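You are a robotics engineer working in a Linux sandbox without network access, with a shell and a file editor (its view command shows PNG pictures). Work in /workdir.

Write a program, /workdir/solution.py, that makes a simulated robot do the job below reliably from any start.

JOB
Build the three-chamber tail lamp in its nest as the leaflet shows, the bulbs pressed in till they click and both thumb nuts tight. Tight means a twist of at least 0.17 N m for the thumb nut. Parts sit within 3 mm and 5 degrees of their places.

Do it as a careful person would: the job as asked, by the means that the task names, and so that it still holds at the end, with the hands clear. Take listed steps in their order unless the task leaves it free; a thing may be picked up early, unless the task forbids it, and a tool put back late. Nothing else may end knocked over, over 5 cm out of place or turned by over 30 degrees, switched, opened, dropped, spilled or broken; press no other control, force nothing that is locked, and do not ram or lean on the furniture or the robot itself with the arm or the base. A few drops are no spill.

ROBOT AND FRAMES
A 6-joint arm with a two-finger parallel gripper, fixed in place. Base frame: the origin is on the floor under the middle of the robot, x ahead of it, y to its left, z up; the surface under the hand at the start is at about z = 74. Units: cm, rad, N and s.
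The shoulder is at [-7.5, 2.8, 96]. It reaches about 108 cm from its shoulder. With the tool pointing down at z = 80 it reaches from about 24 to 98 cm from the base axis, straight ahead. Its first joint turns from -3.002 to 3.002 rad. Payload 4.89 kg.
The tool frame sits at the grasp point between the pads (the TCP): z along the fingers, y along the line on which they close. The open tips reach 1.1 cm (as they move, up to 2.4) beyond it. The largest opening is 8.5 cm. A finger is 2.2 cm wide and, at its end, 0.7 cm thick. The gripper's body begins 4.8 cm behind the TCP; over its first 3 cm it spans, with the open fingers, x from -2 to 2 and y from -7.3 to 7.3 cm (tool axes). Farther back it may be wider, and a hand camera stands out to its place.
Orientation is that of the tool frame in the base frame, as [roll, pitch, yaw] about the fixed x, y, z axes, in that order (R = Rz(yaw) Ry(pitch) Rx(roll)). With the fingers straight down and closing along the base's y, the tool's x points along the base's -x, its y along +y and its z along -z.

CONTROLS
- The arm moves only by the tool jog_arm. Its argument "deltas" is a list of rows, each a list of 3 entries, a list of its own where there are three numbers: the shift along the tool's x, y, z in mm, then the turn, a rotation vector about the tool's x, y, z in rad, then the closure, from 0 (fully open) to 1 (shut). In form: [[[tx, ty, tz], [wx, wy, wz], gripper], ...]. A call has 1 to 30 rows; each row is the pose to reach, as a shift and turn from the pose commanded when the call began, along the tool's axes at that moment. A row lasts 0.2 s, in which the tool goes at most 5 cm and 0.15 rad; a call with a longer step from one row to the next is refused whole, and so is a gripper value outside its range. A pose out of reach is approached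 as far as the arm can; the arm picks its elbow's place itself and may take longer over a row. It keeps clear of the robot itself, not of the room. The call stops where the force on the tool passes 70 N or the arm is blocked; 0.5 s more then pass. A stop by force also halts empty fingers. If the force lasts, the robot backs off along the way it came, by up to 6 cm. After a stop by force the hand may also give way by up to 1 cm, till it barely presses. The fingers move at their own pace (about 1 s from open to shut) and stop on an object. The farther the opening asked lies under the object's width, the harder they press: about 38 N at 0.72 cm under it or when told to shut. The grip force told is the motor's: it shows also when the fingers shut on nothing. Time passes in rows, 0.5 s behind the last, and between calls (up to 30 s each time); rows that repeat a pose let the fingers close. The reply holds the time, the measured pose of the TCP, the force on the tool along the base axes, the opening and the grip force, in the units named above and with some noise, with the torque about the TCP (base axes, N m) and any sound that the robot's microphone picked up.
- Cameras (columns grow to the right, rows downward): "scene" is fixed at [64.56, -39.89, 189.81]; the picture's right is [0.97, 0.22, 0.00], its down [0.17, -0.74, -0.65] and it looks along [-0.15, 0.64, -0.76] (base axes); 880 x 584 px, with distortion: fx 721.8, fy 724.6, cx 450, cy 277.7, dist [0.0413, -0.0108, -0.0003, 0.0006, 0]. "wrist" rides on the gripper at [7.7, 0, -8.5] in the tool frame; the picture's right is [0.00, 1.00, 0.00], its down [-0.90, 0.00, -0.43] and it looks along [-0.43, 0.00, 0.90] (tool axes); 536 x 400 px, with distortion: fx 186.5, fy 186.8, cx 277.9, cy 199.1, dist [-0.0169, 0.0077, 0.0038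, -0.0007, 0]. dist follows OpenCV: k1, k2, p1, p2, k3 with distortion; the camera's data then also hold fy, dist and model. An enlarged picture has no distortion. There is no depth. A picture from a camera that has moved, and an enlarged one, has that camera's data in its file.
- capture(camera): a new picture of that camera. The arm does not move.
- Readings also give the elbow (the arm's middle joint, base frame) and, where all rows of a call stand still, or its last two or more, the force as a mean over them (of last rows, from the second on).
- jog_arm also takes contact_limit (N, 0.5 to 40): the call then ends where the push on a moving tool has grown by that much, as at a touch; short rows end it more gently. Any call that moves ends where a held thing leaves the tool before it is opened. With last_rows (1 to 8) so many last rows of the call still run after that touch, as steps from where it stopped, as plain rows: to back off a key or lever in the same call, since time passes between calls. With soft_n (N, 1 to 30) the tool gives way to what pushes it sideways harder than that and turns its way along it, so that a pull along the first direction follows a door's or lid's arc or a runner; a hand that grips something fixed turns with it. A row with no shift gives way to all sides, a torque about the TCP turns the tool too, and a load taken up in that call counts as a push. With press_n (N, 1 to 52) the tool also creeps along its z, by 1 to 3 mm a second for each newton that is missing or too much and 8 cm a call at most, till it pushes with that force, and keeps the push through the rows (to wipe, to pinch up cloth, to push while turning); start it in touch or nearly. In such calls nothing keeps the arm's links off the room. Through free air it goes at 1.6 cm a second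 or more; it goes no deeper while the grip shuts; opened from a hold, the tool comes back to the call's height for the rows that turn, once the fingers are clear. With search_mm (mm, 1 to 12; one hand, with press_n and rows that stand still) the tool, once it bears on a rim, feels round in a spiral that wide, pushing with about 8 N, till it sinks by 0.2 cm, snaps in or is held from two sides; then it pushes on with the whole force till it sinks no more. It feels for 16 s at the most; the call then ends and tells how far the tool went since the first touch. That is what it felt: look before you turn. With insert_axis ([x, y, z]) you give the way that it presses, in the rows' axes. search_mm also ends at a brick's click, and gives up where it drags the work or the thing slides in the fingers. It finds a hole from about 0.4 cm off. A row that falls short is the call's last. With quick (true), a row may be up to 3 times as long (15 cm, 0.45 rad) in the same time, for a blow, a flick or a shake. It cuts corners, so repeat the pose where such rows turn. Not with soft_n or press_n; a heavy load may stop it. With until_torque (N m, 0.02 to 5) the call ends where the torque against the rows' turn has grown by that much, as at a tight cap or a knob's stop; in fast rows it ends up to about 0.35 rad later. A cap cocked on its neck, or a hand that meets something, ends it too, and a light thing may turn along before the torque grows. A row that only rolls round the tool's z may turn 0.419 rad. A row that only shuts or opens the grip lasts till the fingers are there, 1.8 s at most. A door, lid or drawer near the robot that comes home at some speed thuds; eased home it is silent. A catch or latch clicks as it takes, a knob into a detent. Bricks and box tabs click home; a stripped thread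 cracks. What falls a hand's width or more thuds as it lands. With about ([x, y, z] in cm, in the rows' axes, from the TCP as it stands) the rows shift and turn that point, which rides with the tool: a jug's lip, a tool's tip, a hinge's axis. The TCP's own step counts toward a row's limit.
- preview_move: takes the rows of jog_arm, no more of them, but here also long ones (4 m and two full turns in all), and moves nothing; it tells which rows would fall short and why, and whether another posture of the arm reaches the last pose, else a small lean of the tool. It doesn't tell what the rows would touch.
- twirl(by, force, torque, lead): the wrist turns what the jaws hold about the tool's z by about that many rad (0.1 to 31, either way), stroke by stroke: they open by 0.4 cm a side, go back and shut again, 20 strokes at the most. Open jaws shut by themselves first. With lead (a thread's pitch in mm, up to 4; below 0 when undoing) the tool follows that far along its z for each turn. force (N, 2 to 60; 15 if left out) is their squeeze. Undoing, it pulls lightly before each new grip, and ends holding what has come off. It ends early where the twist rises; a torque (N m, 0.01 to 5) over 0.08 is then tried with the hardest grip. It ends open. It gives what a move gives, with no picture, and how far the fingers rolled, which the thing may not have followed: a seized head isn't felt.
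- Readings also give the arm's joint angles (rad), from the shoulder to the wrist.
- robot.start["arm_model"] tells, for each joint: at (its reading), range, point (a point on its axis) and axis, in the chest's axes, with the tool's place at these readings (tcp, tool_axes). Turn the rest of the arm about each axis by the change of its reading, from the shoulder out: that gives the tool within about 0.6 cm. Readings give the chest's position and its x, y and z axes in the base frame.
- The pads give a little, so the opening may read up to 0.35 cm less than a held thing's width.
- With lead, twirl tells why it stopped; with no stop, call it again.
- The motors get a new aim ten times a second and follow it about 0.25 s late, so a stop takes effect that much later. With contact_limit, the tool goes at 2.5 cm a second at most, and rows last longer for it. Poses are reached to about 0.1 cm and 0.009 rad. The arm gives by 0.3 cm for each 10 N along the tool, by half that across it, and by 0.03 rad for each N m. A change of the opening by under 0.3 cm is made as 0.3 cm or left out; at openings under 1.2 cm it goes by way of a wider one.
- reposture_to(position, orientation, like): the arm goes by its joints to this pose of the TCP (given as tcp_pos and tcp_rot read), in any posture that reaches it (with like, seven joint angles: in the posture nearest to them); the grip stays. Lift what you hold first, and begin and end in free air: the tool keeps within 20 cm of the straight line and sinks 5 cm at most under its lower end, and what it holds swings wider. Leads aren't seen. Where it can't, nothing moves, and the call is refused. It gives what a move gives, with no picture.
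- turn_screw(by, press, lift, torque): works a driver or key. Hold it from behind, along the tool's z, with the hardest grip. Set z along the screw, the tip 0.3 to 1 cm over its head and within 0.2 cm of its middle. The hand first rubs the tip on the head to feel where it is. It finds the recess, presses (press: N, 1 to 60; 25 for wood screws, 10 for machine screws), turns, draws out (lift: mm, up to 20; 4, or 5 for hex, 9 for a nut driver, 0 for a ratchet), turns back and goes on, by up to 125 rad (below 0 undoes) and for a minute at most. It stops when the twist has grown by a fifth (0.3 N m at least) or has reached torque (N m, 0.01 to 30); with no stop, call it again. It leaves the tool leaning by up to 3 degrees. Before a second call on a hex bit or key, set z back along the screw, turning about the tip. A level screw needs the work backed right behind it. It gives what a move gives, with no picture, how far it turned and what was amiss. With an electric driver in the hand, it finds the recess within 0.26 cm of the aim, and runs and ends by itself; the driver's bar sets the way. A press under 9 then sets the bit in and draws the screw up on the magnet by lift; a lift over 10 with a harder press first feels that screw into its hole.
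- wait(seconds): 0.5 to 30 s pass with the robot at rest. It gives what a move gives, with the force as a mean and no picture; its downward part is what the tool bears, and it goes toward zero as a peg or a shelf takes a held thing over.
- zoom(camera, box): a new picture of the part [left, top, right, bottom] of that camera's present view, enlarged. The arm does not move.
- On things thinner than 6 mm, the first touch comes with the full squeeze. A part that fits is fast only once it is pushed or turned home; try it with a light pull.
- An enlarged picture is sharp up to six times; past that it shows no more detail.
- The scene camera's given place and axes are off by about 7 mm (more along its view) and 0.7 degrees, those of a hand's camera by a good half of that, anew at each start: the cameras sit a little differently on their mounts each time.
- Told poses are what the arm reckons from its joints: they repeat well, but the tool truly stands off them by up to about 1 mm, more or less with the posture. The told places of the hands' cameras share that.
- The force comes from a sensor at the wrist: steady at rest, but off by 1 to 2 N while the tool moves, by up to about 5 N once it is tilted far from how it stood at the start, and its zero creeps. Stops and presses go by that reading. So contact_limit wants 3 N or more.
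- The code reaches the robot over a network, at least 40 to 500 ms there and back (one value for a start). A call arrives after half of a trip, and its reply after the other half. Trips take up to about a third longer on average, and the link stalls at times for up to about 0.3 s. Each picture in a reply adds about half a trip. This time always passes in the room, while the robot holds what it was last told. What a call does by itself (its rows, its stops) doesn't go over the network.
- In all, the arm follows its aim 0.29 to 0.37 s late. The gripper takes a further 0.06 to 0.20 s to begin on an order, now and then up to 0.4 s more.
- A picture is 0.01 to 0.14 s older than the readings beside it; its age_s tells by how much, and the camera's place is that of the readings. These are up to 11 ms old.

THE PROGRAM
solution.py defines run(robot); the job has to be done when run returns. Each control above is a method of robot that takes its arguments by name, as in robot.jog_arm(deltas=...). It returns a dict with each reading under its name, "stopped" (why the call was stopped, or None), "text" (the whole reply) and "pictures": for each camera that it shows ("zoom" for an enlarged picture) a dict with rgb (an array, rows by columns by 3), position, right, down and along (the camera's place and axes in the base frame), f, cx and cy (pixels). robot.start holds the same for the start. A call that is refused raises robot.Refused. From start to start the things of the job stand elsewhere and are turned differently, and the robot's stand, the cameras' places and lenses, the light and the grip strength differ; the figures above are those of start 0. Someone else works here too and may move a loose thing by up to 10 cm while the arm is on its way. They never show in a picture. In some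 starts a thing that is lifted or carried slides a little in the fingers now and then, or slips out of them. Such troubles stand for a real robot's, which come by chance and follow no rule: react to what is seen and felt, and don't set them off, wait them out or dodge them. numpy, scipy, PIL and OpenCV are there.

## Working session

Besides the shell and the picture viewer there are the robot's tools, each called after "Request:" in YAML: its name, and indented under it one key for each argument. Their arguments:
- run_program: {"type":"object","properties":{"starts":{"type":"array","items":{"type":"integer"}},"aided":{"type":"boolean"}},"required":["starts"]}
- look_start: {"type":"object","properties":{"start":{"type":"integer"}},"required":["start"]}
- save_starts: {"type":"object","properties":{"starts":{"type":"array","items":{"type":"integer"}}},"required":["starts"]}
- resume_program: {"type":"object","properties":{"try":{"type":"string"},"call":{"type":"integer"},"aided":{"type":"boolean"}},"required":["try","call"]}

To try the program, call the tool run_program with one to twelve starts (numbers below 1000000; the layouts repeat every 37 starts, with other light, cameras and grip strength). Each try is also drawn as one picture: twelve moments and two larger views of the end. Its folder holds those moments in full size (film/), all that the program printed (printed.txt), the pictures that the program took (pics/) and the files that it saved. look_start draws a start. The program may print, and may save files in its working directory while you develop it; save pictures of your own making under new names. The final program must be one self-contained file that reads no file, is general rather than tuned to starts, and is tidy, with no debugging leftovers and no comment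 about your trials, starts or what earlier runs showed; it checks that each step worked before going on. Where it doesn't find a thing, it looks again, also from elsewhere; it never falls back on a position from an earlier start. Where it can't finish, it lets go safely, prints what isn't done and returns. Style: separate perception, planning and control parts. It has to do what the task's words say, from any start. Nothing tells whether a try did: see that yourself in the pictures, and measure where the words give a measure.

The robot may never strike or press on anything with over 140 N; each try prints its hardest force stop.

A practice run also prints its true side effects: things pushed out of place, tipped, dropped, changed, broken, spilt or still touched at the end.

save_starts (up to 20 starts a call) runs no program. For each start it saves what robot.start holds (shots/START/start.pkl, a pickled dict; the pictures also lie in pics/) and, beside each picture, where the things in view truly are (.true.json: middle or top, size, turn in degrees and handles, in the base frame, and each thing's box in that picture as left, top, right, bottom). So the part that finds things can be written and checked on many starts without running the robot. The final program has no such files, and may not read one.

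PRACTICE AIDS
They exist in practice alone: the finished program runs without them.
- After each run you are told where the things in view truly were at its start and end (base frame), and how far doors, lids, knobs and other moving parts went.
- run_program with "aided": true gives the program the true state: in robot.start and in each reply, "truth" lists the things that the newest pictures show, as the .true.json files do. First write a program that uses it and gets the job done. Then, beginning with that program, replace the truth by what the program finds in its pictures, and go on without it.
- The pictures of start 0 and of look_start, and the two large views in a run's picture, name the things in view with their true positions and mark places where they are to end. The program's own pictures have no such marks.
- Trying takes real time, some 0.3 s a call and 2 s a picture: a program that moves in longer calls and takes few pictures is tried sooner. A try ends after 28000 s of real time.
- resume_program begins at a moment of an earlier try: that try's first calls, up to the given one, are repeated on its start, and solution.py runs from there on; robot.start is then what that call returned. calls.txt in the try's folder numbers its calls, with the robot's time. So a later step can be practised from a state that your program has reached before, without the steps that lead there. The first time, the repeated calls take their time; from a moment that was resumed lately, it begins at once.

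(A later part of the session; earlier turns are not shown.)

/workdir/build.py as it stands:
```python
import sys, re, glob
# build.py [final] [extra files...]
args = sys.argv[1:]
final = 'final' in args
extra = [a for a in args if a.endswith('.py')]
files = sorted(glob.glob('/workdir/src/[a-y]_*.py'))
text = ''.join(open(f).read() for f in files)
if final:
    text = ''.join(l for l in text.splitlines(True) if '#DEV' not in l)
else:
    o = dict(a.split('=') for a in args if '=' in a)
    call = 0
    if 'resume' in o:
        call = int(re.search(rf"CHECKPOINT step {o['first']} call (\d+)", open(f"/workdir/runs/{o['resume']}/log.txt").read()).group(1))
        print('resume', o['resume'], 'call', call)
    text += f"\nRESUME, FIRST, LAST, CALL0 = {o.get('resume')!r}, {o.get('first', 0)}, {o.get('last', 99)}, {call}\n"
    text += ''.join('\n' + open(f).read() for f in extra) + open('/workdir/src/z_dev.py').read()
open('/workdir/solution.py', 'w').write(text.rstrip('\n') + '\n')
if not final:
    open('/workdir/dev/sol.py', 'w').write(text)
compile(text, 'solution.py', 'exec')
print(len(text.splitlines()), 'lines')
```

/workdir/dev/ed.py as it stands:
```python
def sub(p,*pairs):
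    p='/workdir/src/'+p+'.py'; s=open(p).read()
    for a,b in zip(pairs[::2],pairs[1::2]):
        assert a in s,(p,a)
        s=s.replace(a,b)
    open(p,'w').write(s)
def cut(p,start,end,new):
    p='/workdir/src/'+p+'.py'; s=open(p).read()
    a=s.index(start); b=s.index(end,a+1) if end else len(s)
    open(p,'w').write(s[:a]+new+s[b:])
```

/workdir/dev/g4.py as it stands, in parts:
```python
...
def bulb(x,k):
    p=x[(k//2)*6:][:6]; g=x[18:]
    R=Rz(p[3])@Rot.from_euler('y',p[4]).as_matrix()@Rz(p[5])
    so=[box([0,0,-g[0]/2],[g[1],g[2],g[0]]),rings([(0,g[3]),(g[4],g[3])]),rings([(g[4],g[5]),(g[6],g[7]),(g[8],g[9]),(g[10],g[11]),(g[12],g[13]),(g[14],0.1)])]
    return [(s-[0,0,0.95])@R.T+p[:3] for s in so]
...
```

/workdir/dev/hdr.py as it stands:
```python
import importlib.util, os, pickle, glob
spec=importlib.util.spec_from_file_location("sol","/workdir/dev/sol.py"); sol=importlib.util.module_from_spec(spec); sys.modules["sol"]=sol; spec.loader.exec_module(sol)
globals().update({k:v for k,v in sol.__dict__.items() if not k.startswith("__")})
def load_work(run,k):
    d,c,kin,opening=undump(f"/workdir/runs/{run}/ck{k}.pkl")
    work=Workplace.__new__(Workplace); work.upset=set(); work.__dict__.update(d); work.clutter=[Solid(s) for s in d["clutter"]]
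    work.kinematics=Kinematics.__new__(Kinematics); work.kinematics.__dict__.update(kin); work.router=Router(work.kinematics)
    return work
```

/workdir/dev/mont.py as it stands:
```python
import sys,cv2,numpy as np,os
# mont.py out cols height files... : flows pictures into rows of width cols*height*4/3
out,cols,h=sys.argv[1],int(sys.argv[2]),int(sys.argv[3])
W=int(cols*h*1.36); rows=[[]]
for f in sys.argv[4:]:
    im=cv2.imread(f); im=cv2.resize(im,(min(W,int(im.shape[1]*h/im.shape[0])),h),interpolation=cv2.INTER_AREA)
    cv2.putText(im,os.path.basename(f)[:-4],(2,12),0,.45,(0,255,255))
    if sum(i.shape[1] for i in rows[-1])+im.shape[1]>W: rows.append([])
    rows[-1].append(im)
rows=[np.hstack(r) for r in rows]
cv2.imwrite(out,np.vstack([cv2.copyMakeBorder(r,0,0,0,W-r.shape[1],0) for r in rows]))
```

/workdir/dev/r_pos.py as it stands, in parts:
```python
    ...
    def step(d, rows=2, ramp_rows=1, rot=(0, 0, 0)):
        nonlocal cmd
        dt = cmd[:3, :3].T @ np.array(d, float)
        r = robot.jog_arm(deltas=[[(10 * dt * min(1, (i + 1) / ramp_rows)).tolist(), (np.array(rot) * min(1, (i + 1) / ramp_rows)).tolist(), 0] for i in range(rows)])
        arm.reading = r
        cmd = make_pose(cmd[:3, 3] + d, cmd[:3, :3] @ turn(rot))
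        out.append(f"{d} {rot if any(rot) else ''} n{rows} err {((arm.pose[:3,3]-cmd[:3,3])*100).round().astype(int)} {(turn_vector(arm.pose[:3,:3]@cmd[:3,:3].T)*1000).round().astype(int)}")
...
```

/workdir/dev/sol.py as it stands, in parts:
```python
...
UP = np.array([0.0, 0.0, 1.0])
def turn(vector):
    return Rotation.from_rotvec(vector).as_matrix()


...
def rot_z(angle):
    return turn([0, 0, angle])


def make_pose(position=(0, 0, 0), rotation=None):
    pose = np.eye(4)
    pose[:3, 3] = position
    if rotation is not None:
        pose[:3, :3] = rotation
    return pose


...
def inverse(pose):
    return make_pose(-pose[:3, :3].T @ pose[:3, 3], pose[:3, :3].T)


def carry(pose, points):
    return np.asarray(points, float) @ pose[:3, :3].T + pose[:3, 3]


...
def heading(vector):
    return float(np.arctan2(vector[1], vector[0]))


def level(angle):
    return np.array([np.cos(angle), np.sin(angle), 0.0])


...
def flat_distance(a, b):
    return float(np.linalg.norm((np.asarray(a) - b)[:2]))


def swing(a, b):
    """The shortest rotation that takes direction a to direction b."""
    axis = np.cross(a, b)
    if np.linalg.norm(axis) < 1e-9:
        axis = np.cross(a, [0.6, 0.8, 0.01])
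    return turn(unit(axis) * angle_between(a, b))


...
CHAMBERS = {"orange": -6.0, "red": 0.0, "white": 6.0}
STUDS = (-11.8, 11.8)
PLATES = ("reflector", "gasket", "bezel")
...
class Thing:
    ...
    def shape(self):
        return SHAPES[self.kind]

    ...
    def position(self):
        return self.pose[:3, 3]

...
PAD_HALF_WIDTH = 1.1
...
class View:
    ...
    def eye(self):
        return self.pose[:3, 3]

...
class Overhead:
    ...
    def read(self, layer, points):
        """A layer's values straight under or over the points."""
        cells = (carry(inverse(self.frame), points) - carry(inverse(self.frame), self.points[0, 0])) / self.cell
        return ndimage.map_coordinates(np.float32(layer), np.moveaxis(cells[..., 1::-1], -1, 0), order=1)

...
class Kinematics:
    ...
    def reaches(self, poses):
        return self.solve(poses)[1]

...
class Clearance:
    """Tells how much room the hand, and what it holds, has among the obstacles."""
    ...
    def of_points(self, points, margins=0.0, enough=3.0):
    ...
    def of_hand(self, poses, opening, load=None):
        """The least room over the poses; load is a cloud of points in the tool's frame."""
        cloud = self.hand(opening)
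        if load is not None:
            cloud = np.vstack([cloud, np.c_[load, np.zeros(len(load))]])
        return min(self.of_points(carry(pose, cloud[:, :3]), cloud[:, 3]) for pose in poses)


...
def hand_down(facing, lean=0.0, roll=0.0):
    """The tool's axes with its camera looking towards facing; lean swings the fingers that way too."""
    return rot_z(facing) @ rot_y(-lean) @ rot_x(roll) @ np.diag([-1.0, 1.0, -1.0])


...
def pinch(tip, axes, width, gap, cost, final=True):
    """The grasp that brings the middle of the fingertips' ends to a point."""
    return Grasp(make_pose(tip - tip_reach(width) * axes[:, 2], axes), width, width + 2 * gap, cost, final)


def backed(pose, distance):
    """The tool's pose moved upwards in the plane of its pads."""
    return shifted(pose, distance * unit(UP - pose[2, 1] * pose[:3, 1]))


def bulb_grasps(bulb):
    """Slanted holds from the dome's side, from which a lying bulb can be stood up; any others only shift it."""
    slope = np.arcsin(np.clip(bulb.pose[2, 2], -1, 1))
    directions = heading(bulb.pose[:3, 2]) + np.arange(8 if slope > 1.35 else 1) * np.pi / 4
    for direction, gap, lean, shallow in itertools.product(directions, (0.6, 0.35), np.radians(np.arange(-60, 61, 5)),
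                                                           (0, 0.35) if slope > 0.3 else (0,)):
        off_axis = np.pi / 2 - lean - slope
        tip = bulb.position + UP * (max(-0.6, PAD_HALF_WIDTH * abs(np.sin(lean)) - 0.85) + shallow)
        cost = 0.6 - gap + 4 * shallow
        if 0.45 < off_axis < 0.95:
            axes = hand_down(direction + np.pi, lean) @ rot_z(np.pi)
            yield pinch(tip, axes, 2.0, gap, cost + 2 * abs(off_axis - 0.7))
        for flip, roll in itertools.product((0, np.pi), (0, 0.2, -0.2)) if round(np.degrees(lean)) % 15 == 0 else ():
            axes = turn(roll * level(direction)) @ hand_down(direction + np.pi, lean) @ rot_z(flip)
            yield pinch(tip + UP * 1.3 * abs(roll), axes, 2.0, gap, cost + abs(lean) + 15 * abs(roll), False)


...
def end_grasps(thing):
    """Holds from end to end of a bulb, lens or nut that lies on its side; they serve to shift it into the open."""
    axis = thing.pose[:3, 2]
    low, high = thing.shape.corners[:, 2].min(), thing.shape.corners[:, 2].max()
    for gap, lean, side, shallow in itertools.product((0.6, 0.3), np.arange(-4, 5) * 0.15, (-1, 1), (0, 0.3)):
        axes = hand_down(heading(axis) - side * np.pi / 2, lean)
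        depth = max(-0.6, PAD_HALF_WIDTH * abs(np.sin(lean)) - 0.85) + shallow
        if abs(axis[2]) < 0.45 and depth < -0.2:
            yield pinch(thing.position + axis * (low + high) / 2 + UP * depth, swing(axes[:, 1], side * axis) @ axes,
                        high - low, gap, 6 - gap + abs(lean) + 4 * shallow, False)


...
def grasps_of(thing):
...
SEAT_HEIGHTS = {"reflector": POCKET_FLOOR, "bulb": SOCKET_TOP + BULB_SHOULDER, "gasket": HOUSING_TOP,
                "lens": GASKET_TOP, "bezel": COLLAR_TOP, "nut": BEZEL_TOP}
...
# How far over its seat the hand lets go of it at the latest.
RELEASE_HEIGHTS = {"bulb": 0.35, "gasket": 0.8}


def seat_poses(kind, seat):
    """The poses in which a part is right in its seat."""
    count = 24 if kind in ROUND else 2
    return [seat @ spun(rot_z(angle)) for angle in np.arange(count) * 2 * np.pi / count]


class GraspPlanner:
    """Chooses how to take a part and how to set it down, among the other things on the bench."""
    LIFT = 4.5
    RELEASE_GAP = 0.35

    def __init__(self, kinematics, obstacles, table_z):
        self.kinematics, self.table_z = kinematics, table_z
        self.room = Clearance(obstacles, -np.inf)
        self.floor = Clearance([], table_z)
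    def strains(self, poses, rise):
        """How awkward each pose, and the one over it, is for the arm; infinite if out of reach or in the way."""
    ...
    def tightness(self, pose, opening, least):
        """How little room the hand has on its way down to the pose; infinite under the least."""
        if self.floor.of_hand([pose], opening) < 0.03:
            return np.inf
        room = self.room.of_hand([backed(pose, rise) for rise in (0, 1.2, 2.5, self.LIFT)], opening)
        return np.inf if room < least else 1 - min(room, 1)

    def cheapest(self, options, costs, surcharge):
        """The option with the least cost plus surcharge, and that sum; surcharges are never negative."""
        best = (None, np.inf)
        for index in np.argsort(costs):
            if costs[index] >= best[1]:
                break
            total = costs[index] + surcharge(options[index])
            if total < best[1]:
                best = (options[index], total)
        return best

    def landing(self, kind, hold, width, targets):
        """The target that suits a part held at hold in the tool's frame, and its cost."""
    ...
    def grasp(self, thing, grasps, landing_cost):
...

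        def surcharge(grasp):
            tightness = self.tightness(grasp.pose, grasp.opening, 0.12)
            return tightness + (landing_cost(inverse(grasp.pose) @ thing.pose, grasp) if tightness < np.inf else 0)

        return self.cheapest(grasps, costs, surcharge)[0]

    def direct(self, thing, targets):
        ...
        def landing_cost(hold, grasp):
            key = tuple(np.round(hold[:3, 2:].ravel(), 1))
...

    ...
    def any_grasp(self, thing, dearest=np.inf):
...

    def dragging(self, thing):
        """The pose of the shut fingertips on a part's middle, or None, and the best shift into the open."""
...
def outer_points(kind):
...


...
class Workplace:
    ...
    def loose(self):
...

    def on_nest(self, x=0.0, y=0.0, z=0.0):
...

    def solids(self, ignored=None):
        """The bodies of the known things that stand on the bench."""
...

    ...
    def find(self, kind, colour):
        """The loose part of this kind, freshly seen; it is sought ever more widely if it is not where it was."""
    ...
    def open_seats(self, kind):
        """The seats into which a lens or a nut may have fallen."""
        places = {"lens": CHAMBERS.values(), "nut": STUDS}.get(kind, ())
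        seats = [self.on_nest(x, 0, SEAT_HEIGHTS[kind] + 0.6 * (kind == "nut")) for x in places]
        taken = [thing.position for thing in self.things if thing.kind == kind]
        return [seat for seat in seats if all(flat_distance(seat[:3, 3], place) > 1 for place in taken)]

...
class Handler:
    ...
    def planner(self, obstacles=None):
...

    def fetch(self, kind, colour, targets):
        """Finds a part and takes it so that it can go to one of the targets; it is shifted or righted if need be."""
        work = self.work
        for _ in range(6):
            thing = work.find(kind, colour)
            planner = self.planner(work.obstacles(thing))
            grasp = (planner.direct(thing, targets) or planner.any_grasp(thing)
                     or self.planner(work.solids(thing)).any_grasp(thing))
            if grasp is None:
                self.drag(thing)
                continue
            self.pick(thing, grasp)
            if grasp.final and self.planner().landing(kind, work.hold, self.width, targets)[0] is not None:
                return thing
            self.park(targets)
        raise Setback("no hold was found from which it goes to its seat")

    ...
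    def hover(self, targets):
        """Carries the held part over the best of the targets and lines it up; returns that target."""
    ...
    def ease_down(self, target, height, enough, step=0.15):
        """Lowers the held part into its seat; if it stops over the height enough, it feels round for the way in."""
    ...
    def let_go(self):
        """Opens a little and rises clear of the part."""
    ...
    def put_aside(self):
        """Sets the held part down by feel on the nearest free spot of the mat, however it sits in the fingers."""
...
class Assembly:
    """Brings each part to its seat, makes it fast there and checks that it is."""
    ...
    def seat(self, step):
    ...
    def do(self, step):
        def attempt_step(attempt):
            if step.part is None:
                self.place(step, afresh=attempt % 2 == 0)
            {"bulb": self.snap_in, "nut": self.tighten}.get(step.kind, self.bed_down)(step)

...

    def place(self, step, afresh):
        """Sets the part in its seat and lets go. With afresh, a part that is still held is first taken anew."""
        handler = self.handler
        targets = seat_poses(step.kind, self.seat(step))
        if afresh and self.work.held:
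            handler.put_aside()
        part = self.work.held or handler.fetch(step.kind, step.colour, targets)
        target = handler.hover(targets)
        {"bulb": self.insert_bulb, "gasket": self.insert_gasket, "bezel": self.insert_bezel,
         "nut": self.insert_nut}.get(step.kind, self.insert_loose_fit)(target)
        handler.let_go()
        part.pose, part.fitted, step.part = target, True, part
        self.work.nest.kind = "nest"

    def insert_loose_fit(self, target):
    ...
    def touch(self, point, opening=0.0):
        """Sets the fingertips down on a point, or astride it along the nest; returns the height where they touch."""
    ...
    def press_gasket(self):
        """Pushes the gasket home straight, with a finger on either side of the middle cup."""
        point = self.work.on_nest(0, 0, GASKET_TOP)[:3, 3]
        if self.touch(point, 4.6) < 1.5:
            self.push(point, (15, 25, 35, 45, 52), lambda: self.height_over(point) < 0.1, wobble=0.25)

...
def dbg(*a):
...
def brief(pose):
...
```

```bash
cd /workdir && sed -n '/CHECKPOINT step 4/,$p' runs/036_start26/log.txt | grep -A22 "in hand gasket" | tail -26 | cut -c1-200; sed -n '/CHECKPOINT step 2/,$p' runs/036_start28/log.txt | head -16 | cut -c1-200; cat > dev/t18.py <<'E'
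import sys,time; sys.path.insert(0,'/workdir/dev')
exec(open('/workdir/dev/hdr.py').read())
work=load_work('036_start28',2)
print(work.kinematics.points[0], [(t.name,t.position.round(1)) for t in work.things], [(s.middle.round(1),round(s.radius,1)) for s in work.clutter])
for th in work.loose():
    if th.kind!='bulb': continue
    pl=GraspPlanner(work.kinematics,work.solids(th),work.table_z)
    gs=grasps_of(th)
    st=pl.strains([g.pose for g in gs],pl.LIFT)
    reach=work.kinematics.reaches([g.pose for g in gs])
    ti=np.array([pl.tightness(g.pose,g.opening,.12) for g in gs])
    print(th.name,brief(th.pose),len(gs),'reach',reach.sum(),'strain ok',np.isfinite(st).sum(),'room ok',np.isfinite(ti).sum(),'both',np.isfinite(st+ti).sum(), 'gap', pl.room.of_points(carry(th.pose,outer_points('bulb'))))
    for g,s,t in zip(gs,st,ti):
        if np.isfinite(t) and not np.isfinite(st+ti).any(): print('   ',brief(g.pose),g.opening,s,round(t,2))
E
python3 dev/t18.py | cut -c1-700 | head -40
```

```text
   held steady 0.85 [ 0.016  0.032 -0.003] [0.    0.003 0.002]
   held loose 0.84 [ 0.022  0.031 -0.018] [0.001 0.004 0.002]

in hand gasket 0.85
  > ov029_held_gasket.jpg
   TRUTH lamp gasket [52.4, 52.4, 81.4] yaw -45.0 tilt 0
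  #251 t480.5 jog_a2  [52.48, 52.34, 82.5] F [0.0, -0.4, -0.4] T [0.04, -0.02, -0.02] w 5.6 28.5
  #252 t481.7 jog_a2  [52.36, 52.35, 82.47] F [0.1, -0.3, -0.4] T [0.04, 0.01, -0.01] w 5.6 28.5
   TRUTH lamp gasket [52.3, 52.4, 78.6] yaw -45.0 tilt 1
  #253 t486.7 jog_a22 {'contact_limit': 4} [52.37, 52.37, 79.75] F [0.2, -0.4, 0.5] T [0.0, 0.03, -0.01] w 5.6 28.3 stopped in row 22: the force on the tool changed by as much as was asked; the comman
lowered to 1.254 force [ 0.2 -0.4  0.5] [0.0, 0.03, -0.01]
  #254 t488.5 jog_a3  [52.37, 52.37, 79.75] F [0.1, -0.4, 0.6] T [0.04, 0.02, -0.02] w 6.37 0.1 mean force: [0.03, -0.41, 0.58]
  #255 t489.6 jog_a2  [52.38, 52.37, 80.45] F [0.0, -0.3, -0.2] T [0.04, -0.02, -0.03] w 6.37 0.1
  #256 t491.4 jog_a3  [52.38, 52.36, 80.46] F [0.0, -0.1, 0.0] T [0.0, 0.0, -0.05] w 5.6 27.3 mean force: [-0.09, -0.24, 0.09]
regrip 0.68 [-0.028  0.044  1.877] 5.6
  #257 t493.8 jog_a8 {'press_n': 12} [52.4, 52.37, 80.44] F [-1.8, -1.8, 10.3] T [-0.09, 0.13, -0.01] w 5.6 27.2 mean force: [-2.41, -2.08, 12.33]
pressed 12 1.234
  #258 t496.1 jog_a8 {'press_n': 20} [52.41, 52.39, 80.38] F [-1.0, -3.3, 19.2] T [-0.22, 0.23, 0.0] w 5.6 27.8 mean force: [-1.24, -3.57, 19.18]
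pressed 20 1.174
   TRUTH lamp gasket [52.3, 52.5, 78.0] yaw -45.0 tilt 1
  #259 t502.1 jog_a26 {'press_n': 16} [52.39, 52.45, 79.83] F [0.5, -0.4, 14.6] T [0.02, 0.03, 0.0] w 5.6 26.9 mean force: [0.58, -0.5, 15.63]
pressed 16 0.625
   TRUTH lamp gasket [52.3, 52.5, 77.4] yaw -45.0 tilt 0
   TRUTH clear wedge bulb [56.5, 48.2, 78.7] yaw -45.0 tilt 0
  #260 t508.2 jog_a26 {'press_n': 18} [52.38, 52.44, 79.16] F [0.9, 2.4, 16.8] T [-0.01, -0.11, 0.0] w 5.6 27.3 mean force: [0.76, 2.0, 17.67]
pressed 18 -0.045
CHECKPOINT step 2 call 105
  #106 t191.3 jog_a20  [38.82, 89.55, 89.12] F [0.1, -0.7, -0.9] T [0.12, 0.01, 0.02] w 8.51 0.0
    check clear bulb 0.92 0.04
   refresh: new [] 8 clutter
  #109 t195.1 jog_a12  [38.02, 89.01, 84.07] F [0.4, -0.5, -0.9] T [0.09, 0.12, 0.03] w 8.51 0.1
located clear bulb [38.587 88.601 74.937] z[ 0.651  0.756 -0.066] h148.04 0.96
  > ov010_locate_clear_bulb.jpg
SETBACK clear bulb at +0 cm there is no room for the fingers at it
  #111 t199.5 jog_a11 {'contact_limit': 15} [38.04, 89.05, 87.04] F [0.0, -0.4, -2.0] T [0.13, 0.12, -0.02] w 8.51 0.1
  #112 t202.7 jog_a12  [38.94, 89.61, 88.97] F [0.4, -0.7, -0.7] T [0.11, 0.04, 0.03] w 8.51 0.0
    check clear bulb 0.92 0.03
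   refresh: new [] 8 clutter
  #115 t206.4 jog_a12  [38.0, 89.0, 84.08] F [0.8, -0.6, -1.5] T [0.13, 0.21, 0.03] w 8.51 0.1
located clear bulb [38.573 88.609 74.96 ] z[ 0.646  0.759 -0.08 ] h150.01 0.93
  > ov011_locate_clear_bulb.jpg
SETBACK clear bulb at +0 cm there is no room for the fingers at it
[ 6.   -0.01 95.99] [('gasket', array([36. , 67.8, 75.5])), ('bezel', array([80.5, 29.1, 75.4])), ('rack', array([35.6, 80.3, 74. ])), ('reflector', array([62.9, 48.8, 76.9])), ('white lens', array([58.3, 39.5, 74.1])), ('red lens', array([61.9, 26. , 74. ])), ('orange lens', array([96.7, 25.9, 74. ])), ('nut', array([103.6,  35.1,  74. ])), ('nut', array([87.9, 22.8, 74. ])), ('clear bulb', array([38.6, 88.6, 75. ])), ('orange bulb', array([58.7, 53.1, 79.2])), ('clear bulb', array([25.1, 78.4, 75. ]))] [(array([27. , 63.3, 74.7]), 0.9), (array([76.7, 19.6, 74.7]), 0.8), (array([89. , 33.7, 74.7]), 0.8), (array([ 50.2, 110.5,  77.4]), 8.8), (array([ 58.4, 109.7,  74.7]), 4.0), (array([44.9,
clear bulb [38.59  88.618 75.016] z[ 0.652  0.756 -0.063] h146.42 174 reach 46 strain ok 38 room ok 68 both 0 gap 0.7483229689321362
    [39.603 89.792 76.721] z[-0.42  -0.487 -0.766] h-130.78 3.2 inf 0.83
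    [39.704 89.91  76.649] z[-0.462 -0.535 -0.707] h-130.78 3.2 inf 0.73
    [39.704 89.91  76.649] z[-0.462 -0.535 -0.707] h49.22 3.2 inf 0.73
    [39.704 89.91  76.649] z[-0.462 -0.535 -0.707] h-130.78 3.2 inf 0.73
    [39.797 90.017 76.559] z[-0.5   -0.58  -0.643] h-130.78 3.2 inf 0.69
    [39.881 90.114 76.451] z[-0.535 -0.62  -0.574] h-130.78 3.2 inf 0.66
    [39.955 90.2   76.325] z[-0.566 -0.656 -0.5  ] h-130.78 3.2 inf 0.61
    [39.955 90.2   76.325] z[-0.566 -0.656 -0.5  ] h-130.78 3.2 inf 0.61
    [39.603 89.792 76.721] z[-0.42  -0.487 -0.766] h-130.78 2.7 inf 0.86
    [39.704 89.91  76.649] z[-0.462 -0.535 -0.707] h-130.78 2.7 inf 0.75
    [39.704 89.91  76.649] z[-0.462 -0.535 -0.707] h49.22 2.7 inf 0.75
    [39.704 89.91  76.649] z[-0.462 -0.535 -0.707] h-130.78 2.7 inf 0.75
    [39.797 90.017 76.559] z[-0.5   -0.58  -0.643] h-130.78 2.7 inf 0.69
    [39.881 90.114 76.451] z[-0.535 -0.62  -0.574] h-130.78 2.7 inf 0.66
    [39.955 90.2   76.325] z[-0.566 -0.656 -0.5  ] h-130.78 2.7 inf 0.62
    [39.955 90.2   76.325] z[-0.566 -0.656 -0.5  ] h-130.78 2.7 inf 0.62
    [37.399 89.223 76.707] z[ 0.394 -0.408 -0.824] h-38.31 4.680000000000001 inf 0.28
    [37.632 89.037 76.736] z[ 0.292 -0.327 -0.899] h-39.04 4.680000000000001 inf 0.39
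    [39.145 87.732 76.736] z[-0.366  0.241 -0.899] h137.48 4.680000000000001 inf 0.87
    [37.88  88.834 76.708] z[ 0.184 -0.239 -0.953] h-39.66 4.680000000000001 inf 0.47
    [37.88  88.834 77.008] z[ 0.184 -0.239 -0.953] h-39.66 4.680000000000001 inf 0.47
    [38.908 87.947 76.708] z[-0.263  0.147 -0.953] h138.10 4.680000000000001 inf 0.8
    [38.908 87.947 77.008] z[-0.263  0.147 -0.953] h138.10 4.680000000000001 inf 0.72
    [38.137 88.618 76.71 ] z[ 0.072 -0.145 -0.987] h-40.23 4.680000000000001 inf 0.54
    [38.137 88.618 77.01 ] z[ 0.072 -0.145 -0.987] h-40.23 4.680000000000001 inf 0.54
    [38.657 88.17  76.71 ] z[-0.154  0.05  -0.987] h138.67 4.680000000000001 inf 0.7
    [38.657 88.17  77.01 ] z[-0.154  0.05  -0.987] h138.67 4.680000000000001 inf 0.64
    [38.398 88.395 76.736] z[-0.041 -0.048 -0.998] h-40.78 4.680000000000001 inf 0.57
    [38.398 88.395 77.036] z[-0.041 -0.048 -0.998] h-40.78 4.680000000000001 inf 0.57
    [38.398 88.395 76.736] z[-0.041 -0.048 -0.998] h139.22 4.680000000000001 inf 0.57
    [38.398 88.395 77.036] z[-0.041 -0.048 -0.998] h139.22 4.680000000000001 inf 0.57
    [38.657 88.17  76.71 ] z[-0.154  0.05  -0.987] h-41.33 4.680000000000001 inf 0.7
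    [38.657 88.17  77.01 ] z[-0.154  0.05  -0.987] h-41.33 4.680000000000001 inf 0.64
    [38.137 88.618 76.71 ] z[ 0.072 -0.145 -0.987] h139.77 4.680000000000001 inf 0.54
    [38.137 88.618 77.01 ] z[ 0.072 -0.145 -0.987] h139.77 4.680000000000001 inf 0.54
    [38.908 87.947 76.708] z[-0.263  0.147 -0.953] h-41.90 4.680000000000001 inf 0.8
    [38.908 87.947 77.008] z[-0.263  0.147 -0.953] h-41.90 4.680000000000001 inf 0.72
    [37.88  88.834 76.708] z[ 0.184 -0.239 -0.953] h140.34 4.680000000000001 inf 0.47
```

```bash
cd /workdir && cat >> dev/t18.py <<'E'
th=[t for t in work.loose() if t.kind=='bulb'][0]
pl=GraspPlanner(work.kinematics,work.solids(th),work.table_z)
gs=grasps_of(th); st=pl.strains([g.pose for g in gs],pl.LIFT)
print('----')
for g,s in zip(gs,st):
    if np.isfinite(s) and g.opening<3: print(brief(g.pose),g.opening,round(s,2),'floor %.2f'%pl.floor.of_hand([g.pose],g.opening),'room',[round(pl.room.of_hand([backed(g.pose,r)],g.opening),2) for r in (0,1.2,2.5,4.5)])
E
python3 dev/t18.py | sed -n '/----/,$p' | cut -c1-200; python3 dev/mont.py dev/v.png 3 400 runs/036_start28/ov010_locate_clear_bulb.jpg $(ls runs/036_start28/pics/*zoom.png | tail -3 | head -1)
```

```text
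----
[37.476 87.327 76.649] z[ 0.462  0.535 -0.707] h49.22 2.7 1.02 floor 0.15 room [np.float64(-0.39), np.float64(0.18), np.float64(1.48), 3.0]
[37.733 87.105 76.875] z[ 0.355  0.627 -0.693] h37.98 2.7 0.75 floor 0.01 room [np.float64(-0.49), np.float64(0.02), np.float64(1.29), np.float64(2.86)]
[37.476 87.327 76.649] z[ 0.462  0.535 -0.707] h-130.78 2.7 0.01 floor 0.15 room [np.float64(-0.38), np.float64(0.18), np.float64(1.48), 3.0]
[37.733 87.105 76.875] z[ 0.355  0.627 -0.693] h-142.02 2.7 0.01 floor 0.01 room [np.float64(-0.51), np.float64(0.02), np.float64(1.29), np.float64(2.86)]
[37.219 87.548 76.875] z[ 0.568  0.444 -0.693] h-119.54 2.7 0.0 floor 0.01 room [np.float64(-0.2), np.float64(0.7), np.float64(1.97), 3.0]
[37.802 87.705 76.805] z[ 0.327  0.379 -0.866] h49.22 2.7 0.95 floor 0.16 room [np.float64(-0.4), np.float64(0.19), np.float64(1.49), 3.0]
[38.117 87.434 77.023] z[ 0.196  0.491 -0.849] h42.68 2.7 0.82 floor 0.02 room [np.float64(-0.45), np.float64(0.02), np.float64(1.29), np.float64(2.75)]
[37.488 87.976 77.023] z[ 0.457  0.266 -0.849] h55.76 2.7 1.06 floor 0.02 room [np.float64(-0.35), np.float64(0.7), np.float64(1.97), 3.0]
[37.802 87.705 76.805] z[ 0.327  0.379 -0.866] h-130.78 2.7 0.01 floor 0.16 room [np.float64(-0.37), np.float64(0.19), np.float64(1.49), 3.0]
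[38.117 87.434 77.023] z[ 0.196  0.491 -0.849] h-137.32 2.7 0.01 floor 0.02 room [np.float64(-0.46), np.float64(0.02), np.float64(1.29), np.float64(2.75)]
[37.488 87.976 77.023] z[ 0.457  0.266 -0.849] h-124.24 2.7 0.01 floor 0.02 room [np.float64(-0.33), np.float64(0.7), np.float64(1.97), 3.0]
[38.182 88.145 76.781] z[ 0.169  0.196 -0.966] h49.22 2.7 1.16 floor 0.16 room [np.float64(-0.37), np.float64(0.19), np.float64(1.49), 3.0]
[38.533 87.843 76.994] z[ 0.024  0.321 -0.947] h46.17 2.7 0.94 floor 0.02 room [np.float64(-0.43), np.float64(0.02), np.float64(1.29), np.float64(2.67)]
[37.832 88.448 76.994] z[ 0.314  0.071 -0.947] h52.27 2.7 1.8 floor 0.02 room [np.float64(-0.33), np.float64(0.7), np.float64(1.97), 3.0]
[38.182 88.145 76.781] z[ 0.169  0.196 -0.966] h-130.78 2.7 0.24 floor 0.16 room [np.float64(-0.37), np.float64(0.19), np.float64(1.49), 3.0]
[38.533 87.843 76.994] z[ 0.024  0.321 -0.947] h-133.83 2.7 0.01 floor 0.02 room [np.float64(-0.43), np.float64(0.02), np.float64(1.29), np.float64(2.67)]
[37.832 88.448 76.994] z[ 0.314  0.071 -0.947] h-127.73 2.7 0.9 floor 0.02 room [np.float64(-0.33), np.float64(0.7), np.float64(1.97), 3.0]
```

View /workdir/dev/v.png

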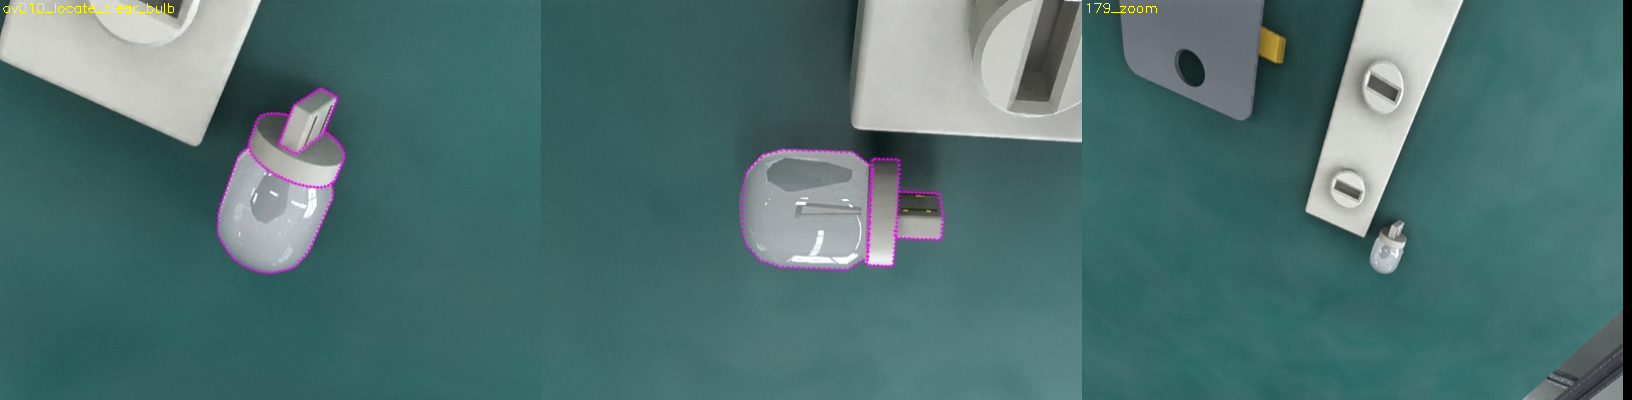

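```bash
cd /workdir && nproc && cat > dev/t19.py <<'E'
import sys,time; sys.path.insert(0,'/workdir/dev')
exec(open('/workdir/dev/hdr.py').read())
from multiprocessing import Pool
sol.dbg=lambda *a:None
N=int(sys.argv[1])
def one(run):
    work=load_work(run,0); rng=np.random.default_rng(4); out=[]; slow=0
    real=[t for t in work.things if t.kind in("bulb","nut","lens","reflector")]
    n=0
    while n<N:
        src=real[rng.integers(len(real))]; kind=src.kind
        p=src.position+rng.uniform(3,10)*level(rng.uniform(0,6.28))
        th=Thing(kind,make_pose(p,rot_z(rng.uniform(0,6.28))@src.pose[:3,:3]))
        room=Clearance(work.solids(src),-np.inf)
        gap=room.of_points(carry(th.pose,outer_points(kind)))
        r=flat_distance(p,work.kinematics.points[0])
        if gap<0.3 or (gap>2.5 and r<92): continue
        n+=1
        pl=GraspPlanner(work.kinematics,work.solids(src),work.table_z)
        t=time.time(); g=pl.any_grasp(th); slow=max(slow,time.time()-t)
        if g is None:
            d=pl.dragging(th)[0] is not None
            out.append(f"{kind} r{r:.0f} gap{gap:.1f} {'drag' if d else 'NONE'} {carry(inverse(work.nest.pose),p)[:2].round(0)};")
    return run,round(slow,1),out
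runs=[f"030_start{i}" for i in (5,7,12,13,14,15,16,17,18,19)]+[f"028_start{i}" for i in (0,8,9,10,11)]+["036_start28","036_start26"]
res=Pool(2).map(one,runs)
for r in res: print(r[0],r[1],*[o for o in r[2] if 'NONE' in o])
al=[o for r in res for o in r[2]]
print(N*len(runs),'cases; drag',sum('drag' in o for o in al),{k:sum('drag' in o and k in o for o in al) for k in ('bulb','nut','lens','refl')},'none',sum('NONE' in o for o in al))
E
time OMP_NUM_THREADS=1 OPENBLAS_NUM_THREADS=1 python3 dev/t19.py 25; grep -l "^drag" runs/*/log.txt
```

```text
2
030_start5 0.8
030_start7 0.3
030_start12 0.4
030_start13 0.6 lens r105 gap2.8 NONE [28. 31.]; lens r100 gap1.5 NONE [26. 26.]; nut r109 gap3.0 NONE [50. 26.]; lens r106 gap3.0 NONE [30. 32.];
030_start14 0.8
030_start15 0.6 bulb r105 gap3.0 NONE [-52.   6.]; bulb r103 gap3.0 NONE [-51.   4.];
030_start16 0.8
030_start17 1.0 nut r93 gap0.3 NONE [13. 22.];
030_start18 0.5
030_start19 0.8
028_start0 0.5 bulb r92 gap0.7 NONE [-45.   9.];
028_start8 0.9
028_start9 0.4
028_start10 0.8
028_start11 0.5
036_start28 0.4 nut r104 gap1.9 NONE [34. 22.]; nut r112 gap3.0 NONE [46. 24.]; nut r109 gap3.0 NONE [46. 22.];
036_start26 0.8
425 cases; drag 5 {'bulb': 5, 'nut': 0, 'lens': 0, 'refl': 0} none 11
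runs/028_start7/log.txt
runs/032_start49/log.txt
real	0m50.429s
user	1m33.429s
sys	0m1.951s
```

```bash
cd /workdir && python3 - <<'E'
exec(open('dev/ed.py').read())
sub('d_plan2',
'''        for flip, roll in itertools.product((0, np.pi), (0, 0.2, -0.2)) if round(np.degrees(lean)) % 15 == 0 else ():
            axes = turn(roll * level(direction)) @ hand_down(direction + np.pi, lean) @ rot_z(flip)
            yield pinch(tip + UP * 1.3 * abs(roll), axes, 2.0, gap, cost + abs(lean) + 15 * abs(roll), False)
''',
'''        shifts = itertools.product((0, np.pi), (0, 0.2, -0.2), (0, 0.6, 1.1, -0.8))
        for flip, roll, along in shifts if round(np.degrees(lean)) % 15 == 0 else ():
            axes = turn(roll * level(direction)) @ hand_down(direction + np.pi, lean) @ rot_z(flip)
            if along * lean <= 0 or abs(along) + 0.8 * abs(lean) < 1.35:
                yield pinch(tip + UP * 1.4 * abs(roll) + along * bulb.pose[:3, 2], axes, 2.0, gap,
                            cost + abs(lean) + 15 * abs(roll) + 3 * abs(along), False)
''')
E
python3 build.py >/dev/null; cat > dev/t20.py <<'E'
import sys,time; sys.path.insert(0,'/workdir/dev')
exec(open('/workdir/dev/hdr.py').read())
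work=load_work('030_start15',0)
for kind in('bulb','nut','lens'):
  src=[t for t in work.things if t.kind==kind][0]
  pl=GraspPlanner(work.kinematics,[],work.table_z)
  for r in (96,100,104,108,112,116):
    row=''
    for a in np.arange(0,360,15 if kind=='bulb' else 400):
        ax=rot_z(np.radians(a)-heading(src.pose[:3,2]))@src.pose[:3,:3] if kind=='bulb' else np.eye(3)
        th=Thing(kind,make_pose((6+r,0,src.position[2]),ax))
        g=pl.any_grasp(th); row+='.' if g is None else '#'
    print(kind,r,row)
E
python3 dev/t20.py; python3 dev/t18.py | sed -n 2,3p | cut -c1-200
```

```text
bulb 96 ########################
bulb 100 #####...#########...####
bulb 104 ###.......######......##
bulb 108 ........................
bulb 112 ........................
bulb 116 ........................
nut 96 #
nut 100 #
nut 104 #
nut 108 .
nut 112 .
nut 116 .
lens 96 #
lens 100 #
lens 104 #
lens 108 .
lens 112 .
lens 116 .
clear bulb [38.59  88.618 75.016] z[ 0.652  0.756 -0.063] h146.42 426 reach 154 strain ok 130 room ok 114 both 5 gap 0.7483229689321362
clear bulb [25.097 78.439 75.008] z[-0.932  0.35  -0.093] h-99.55 424 reach 392 strain ok 392 room ok 220 both 202 gap 2.0336010961612914
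```

```bash
cd /workdir && python3 - <<'E'
exec(open('dev/ed.py').read())
sub('d_plan2',
'''    for gap, lean, side, shallow in itertools.product((0.6, 0.3), np.arange(-4, 5) * 0.15, (-1, 1), (0, 0.3)):
        axes = hand_down(heading(axis) - side * np.pi / 2, lean)
        depth = max(-0.6, PAD_HALF_WIDTH * abs(np.sin(lean)) - 0.85) + shallow
        if abs(axis[2]) < 0.45 and depth < -0.2:
            yield pinch(thing.position + axis * (low + high) / 2 + UP * depth, swing(axes[:, 1], side * axis) @ axes,
                        high - low, gap, 6 - gap + abs(lean) + 4 * shallow, False)
''',
'''    for gap, lean, side, shallow in itertools.product((0.6, 0.3), np.arange(-7, 8) * 0.15, (-1, 1), (0, 0.3)):
        axes = hand_down(heading(axis) - side * np.pi / 2, lean)
        depth = max(-0.6, PAD_HALF_WIDTH * abs(np.sin(lean)) - 0.85) + shallow
        tip = thing.position + axis * (low + high) / 2 + axes[:, 2] * (0.9, 0.9, 0) + UP * depth
        if abs(axis[2]) < 0.45:
            axes = swing(axes[:, 1], side * axis) @ axes if abs(axis[2]) > 0.12 else axes
            yield pinch(tip, axes, high - low, gap, 6 - gap + abs(lean) + 4 * shallow, False)
''')
E
python3 build.py >/dev/null; sed -i 's/(96,100,104,108,112,116)/(96,100,102,104,106)/' dev/t20.py; python3 dev/t20.py
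```

```text
bulb 96 ########################
bulb 100 ########################
bulb 102 ########################
bulb 104 ###.#####.###########.##
bulb 106 ##...###...####..###...#
nut 96 #
nut 100 #
nut 102 #
nut 104 #
nut 106 #
lens 96 #
lens 100 #
lens 102 #
lens 104 #
lens 106 #
```

```bash
cd /workdir && python3 - <<'E'
exec(open('dev/ed.py').read())
sub('d_plan2','abs(along) + 0.8 * abs(lean) < 1.35:','abs(along) + 1.35 * abs(lean) < 1.47:')
E
python3 build.py >/dev/null; sed -i 's/if gap<0.3 or (gap>2.5 and r<92)/if gap<0.3 or r>105 or (gap>2.5 and r<92)/' dev/t19.py; time OMP_NUM_THREADS=1 OPENBLAS_NUM_THREADS=1 python3 dev/t19.py 60 | grep "NONE\|cases"; python3 dev/t18.py | sed -n 2,3p | cut -c1-200
```

```text
030_start13 0.8 lens r105 gap2.8 NONE [28. 31.]; lens r100 gap1.5 NONE [26. 26.]; lens r97 gap0.5 NONE [25. 24.];
030_start15 1.3 bulb r103 gap1.4 NONE [-46.   8.];
030_start17 1.7 nut r93 gap0.3 NONE [13. 22.];
036_start28 0.7 nut r104 gap1.9 NONE [34. 22.];
1020 cases; drag 2 {'bulb': 2, 'nut': 0, 'lens': 0, 'refl': 0} none 6
clear bulb [38.59  88.618 75.016] z[ 0.652  0.756 -0.063] h146.42 466 reach 186 strain ok 154 room ok 160 both 33 gap 0.7483229689321362
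clear bulb [25.097 78.439 75.008] z[-0.932  0.35  -0.093] h-99.55 464 reach 384 strain ok 380 room ok 273 both 202 gap 2.0336010961612914
real	3m5.430s
user	5m41.203s
sys	0m6.187s
```

```bash
cd /workdir && python3 - <<'E'
exec(open('dev/ed.py').read())
sub('d_plan2',
'''        def surcharge(grasp):
            tightness = self.tightness(grasp.pose, grasp.opening, 0.12)
            return tightness + (landing_cost(inverse(grasp.pose) @ thing.pose, grasp) if tightness < np.inf else 0)
''',
'''        def surcharge(grasp):
            tightness = self.tightness(grasp.pose, grasp.opening, 0.12)
            if tightness == np.inf or self.catches_more(grasp):
                return np.inf
            return tightness + landing_cost(inverse(grasp.pose) @ thing.pose, grasp)
''',
'''    def cheapest(self, options, costs, surcharge):''',
'''    def catches_more(self, grasp):
        """Whether the shut fingers would also take hold of something else, such as the housing under a gasket."""
        return self.room.of_hand([grasp.pose], max(grasp.width - 0.3, 0)) < 0

    def cheapest(self, options, costs, surcharge):''',
'''class GraspPlanner:''',
'''def seat_under(part, targets):
    """The target over which a long part already lies, so that it only needs pressing down; else None."""
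    for target in targets if part.kind in PLATES else ():
        gaps = carry(part.pose, part.shape.corners) - carry(target, part.shape.corners)
        if np.linalg.norm(gaps[:, :2], axis=1).max() < 0.6 and gaps[:, 2].max() < STARTED_HEIGHTS[part.kind]:
            return target
    return None


class GraspPlanner:''',
'''RELEASE_HEIGHTS = {"bulb": 0.35, "gasket": 0.8}
''','''RELEASE_HEIGHTS = {"bulb": 0.35, "gasket": 0.8}
# How far over its seat a long part is already guided into it.
STARTED_HEIGHTS = {"reflector": 0.5, "gasket": 2.3, "bezel": 1.5}
''')
sub('f_job',
'''        """The seats into which a lens or a nut may have fallen."""
        places = {"lens": CHAMBERS.values(), "nut": STUDS}.get(kind, ())
        seats = [self.on_nest(x, 0, SEAT_HEIGHTS[kind] + 0.6 * (kind == "nut")) for x in places]
''','''        """The poses in which a part comes to rest that has fallen into one of its free seats."""
        places = {"bulb": (), "lens": CHAMBERS.values(), "nut": STUDS}.get(kind, (0,))
        heights = {"gasket": (0, 0.6, 1.2), "nut": (0.6,)}.get(kind, (0,))
        seats = [self.on_nest(x, 0, SEAT_HEIGHTS[kind] + height) for x in places for height in heights]
''')
sub('g_handle',
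'''    def fetch(self, kind, colour, targets):
        """Finds a part and takes it so that it can go to one of the targets; it is shifted or righted if need be."""
        work = self.work
        for _ in range(6):
            thing = work.find(kind, colour)
            planner''','''    def fetch(self, thing, targets):
        """Takes a part so that it can go to one of the targets; it is shifted or righted first if need be."""
        work = self.work
        for shifts in range(6):
            thing = work.find(thing.kind, thing.colour) if shifts else thing
            planner''',
'''            if grasp.final and self.planner().landing(kind, work.hold, self.width, targets)[0] is not None:
                return thing
''','''            if grasp.final and self.planner().landing(thing.kind, work.hold, self.width, targets)[0] is not None:
                return
''')
sub('h_build',
'''                self.place(step, afresh=attempt % 2 == 0)
''','''                self.place(step, attempt)
''',
'''    def place(self, step, afresh):
        """Sets the part in its seat and lets go. With afresh, a part that is still held is first taken anew."""
        handler = self.handler
        targets = seat_poses(step.kind, self.seat(step))
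        if afresh and self.work.held:
            handler.put_aside()
        part = self.work.held or handler.fetch(step.kind, step.colour, targets)
        target = handler.hover(targets)
        {"bulb": self.insert_bulb, "gasket": self.insert_gasket, "bezel": self.insert_bezel,
         "nut": self.insert_nut}.get(step.kind, self.insert_loose_fit)(target)
        handler.let_go()
        part.pose, part.fitted, step.part = target, True, part
        self.work.nest.kind = "nest"
''','''    def place(self, step, attempt):
        """Gets the part started in its seat.

        On every other attempt a part that is still held is taken anew. One that has fallen into its seat is
        left there to be pressed down, unless that has not helped for a while.
        """
        work, handler = self.work, self.handler
        targets = seat_poses(step.kind, self.seat(step))
        if work.held and attempt % 2 == 0:
            handler.put_aside()
        target = None
        if not work.held:
            part = work.find(step.kind, step.colour)
            target = seat_under(part, targets) if attempt % 4 < 3 else None
            dbg("lies over its seat", brief(inverse(target) @ part.pose)) if target is not None else 0  #DEV
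            if target is None:
                handler.fetch(part, targets)
        if target is None:
            part, target = work.held, handler.hover(targets)
            {"bulb": self.insert_bulb, "gasket": self.insert_gasket, "bezel": self.insert_bezel,
             "nut": self.insert_nut}.get(step.kind, self.insert_loose_fit)(target)
            handler.let_go()
        part.pose, part.fitted, step.part = target, True, part
        work.nest.kind = "nest"
''',
'''        if self.touch(point, 4.6) < 1.5:''','''        if self.touch(point, 4.6) < 2.0:''')
E
cat > dev/x_early.py <<'E'
def _insert_gasket(self, target):
    self.handler.ease_down(target, 0.9, 1.35)


Assembly.insert_gasket = _insert_gasket
E
python3 build.py last=4 dev/x_early.py
```

```text
2596 lines
```

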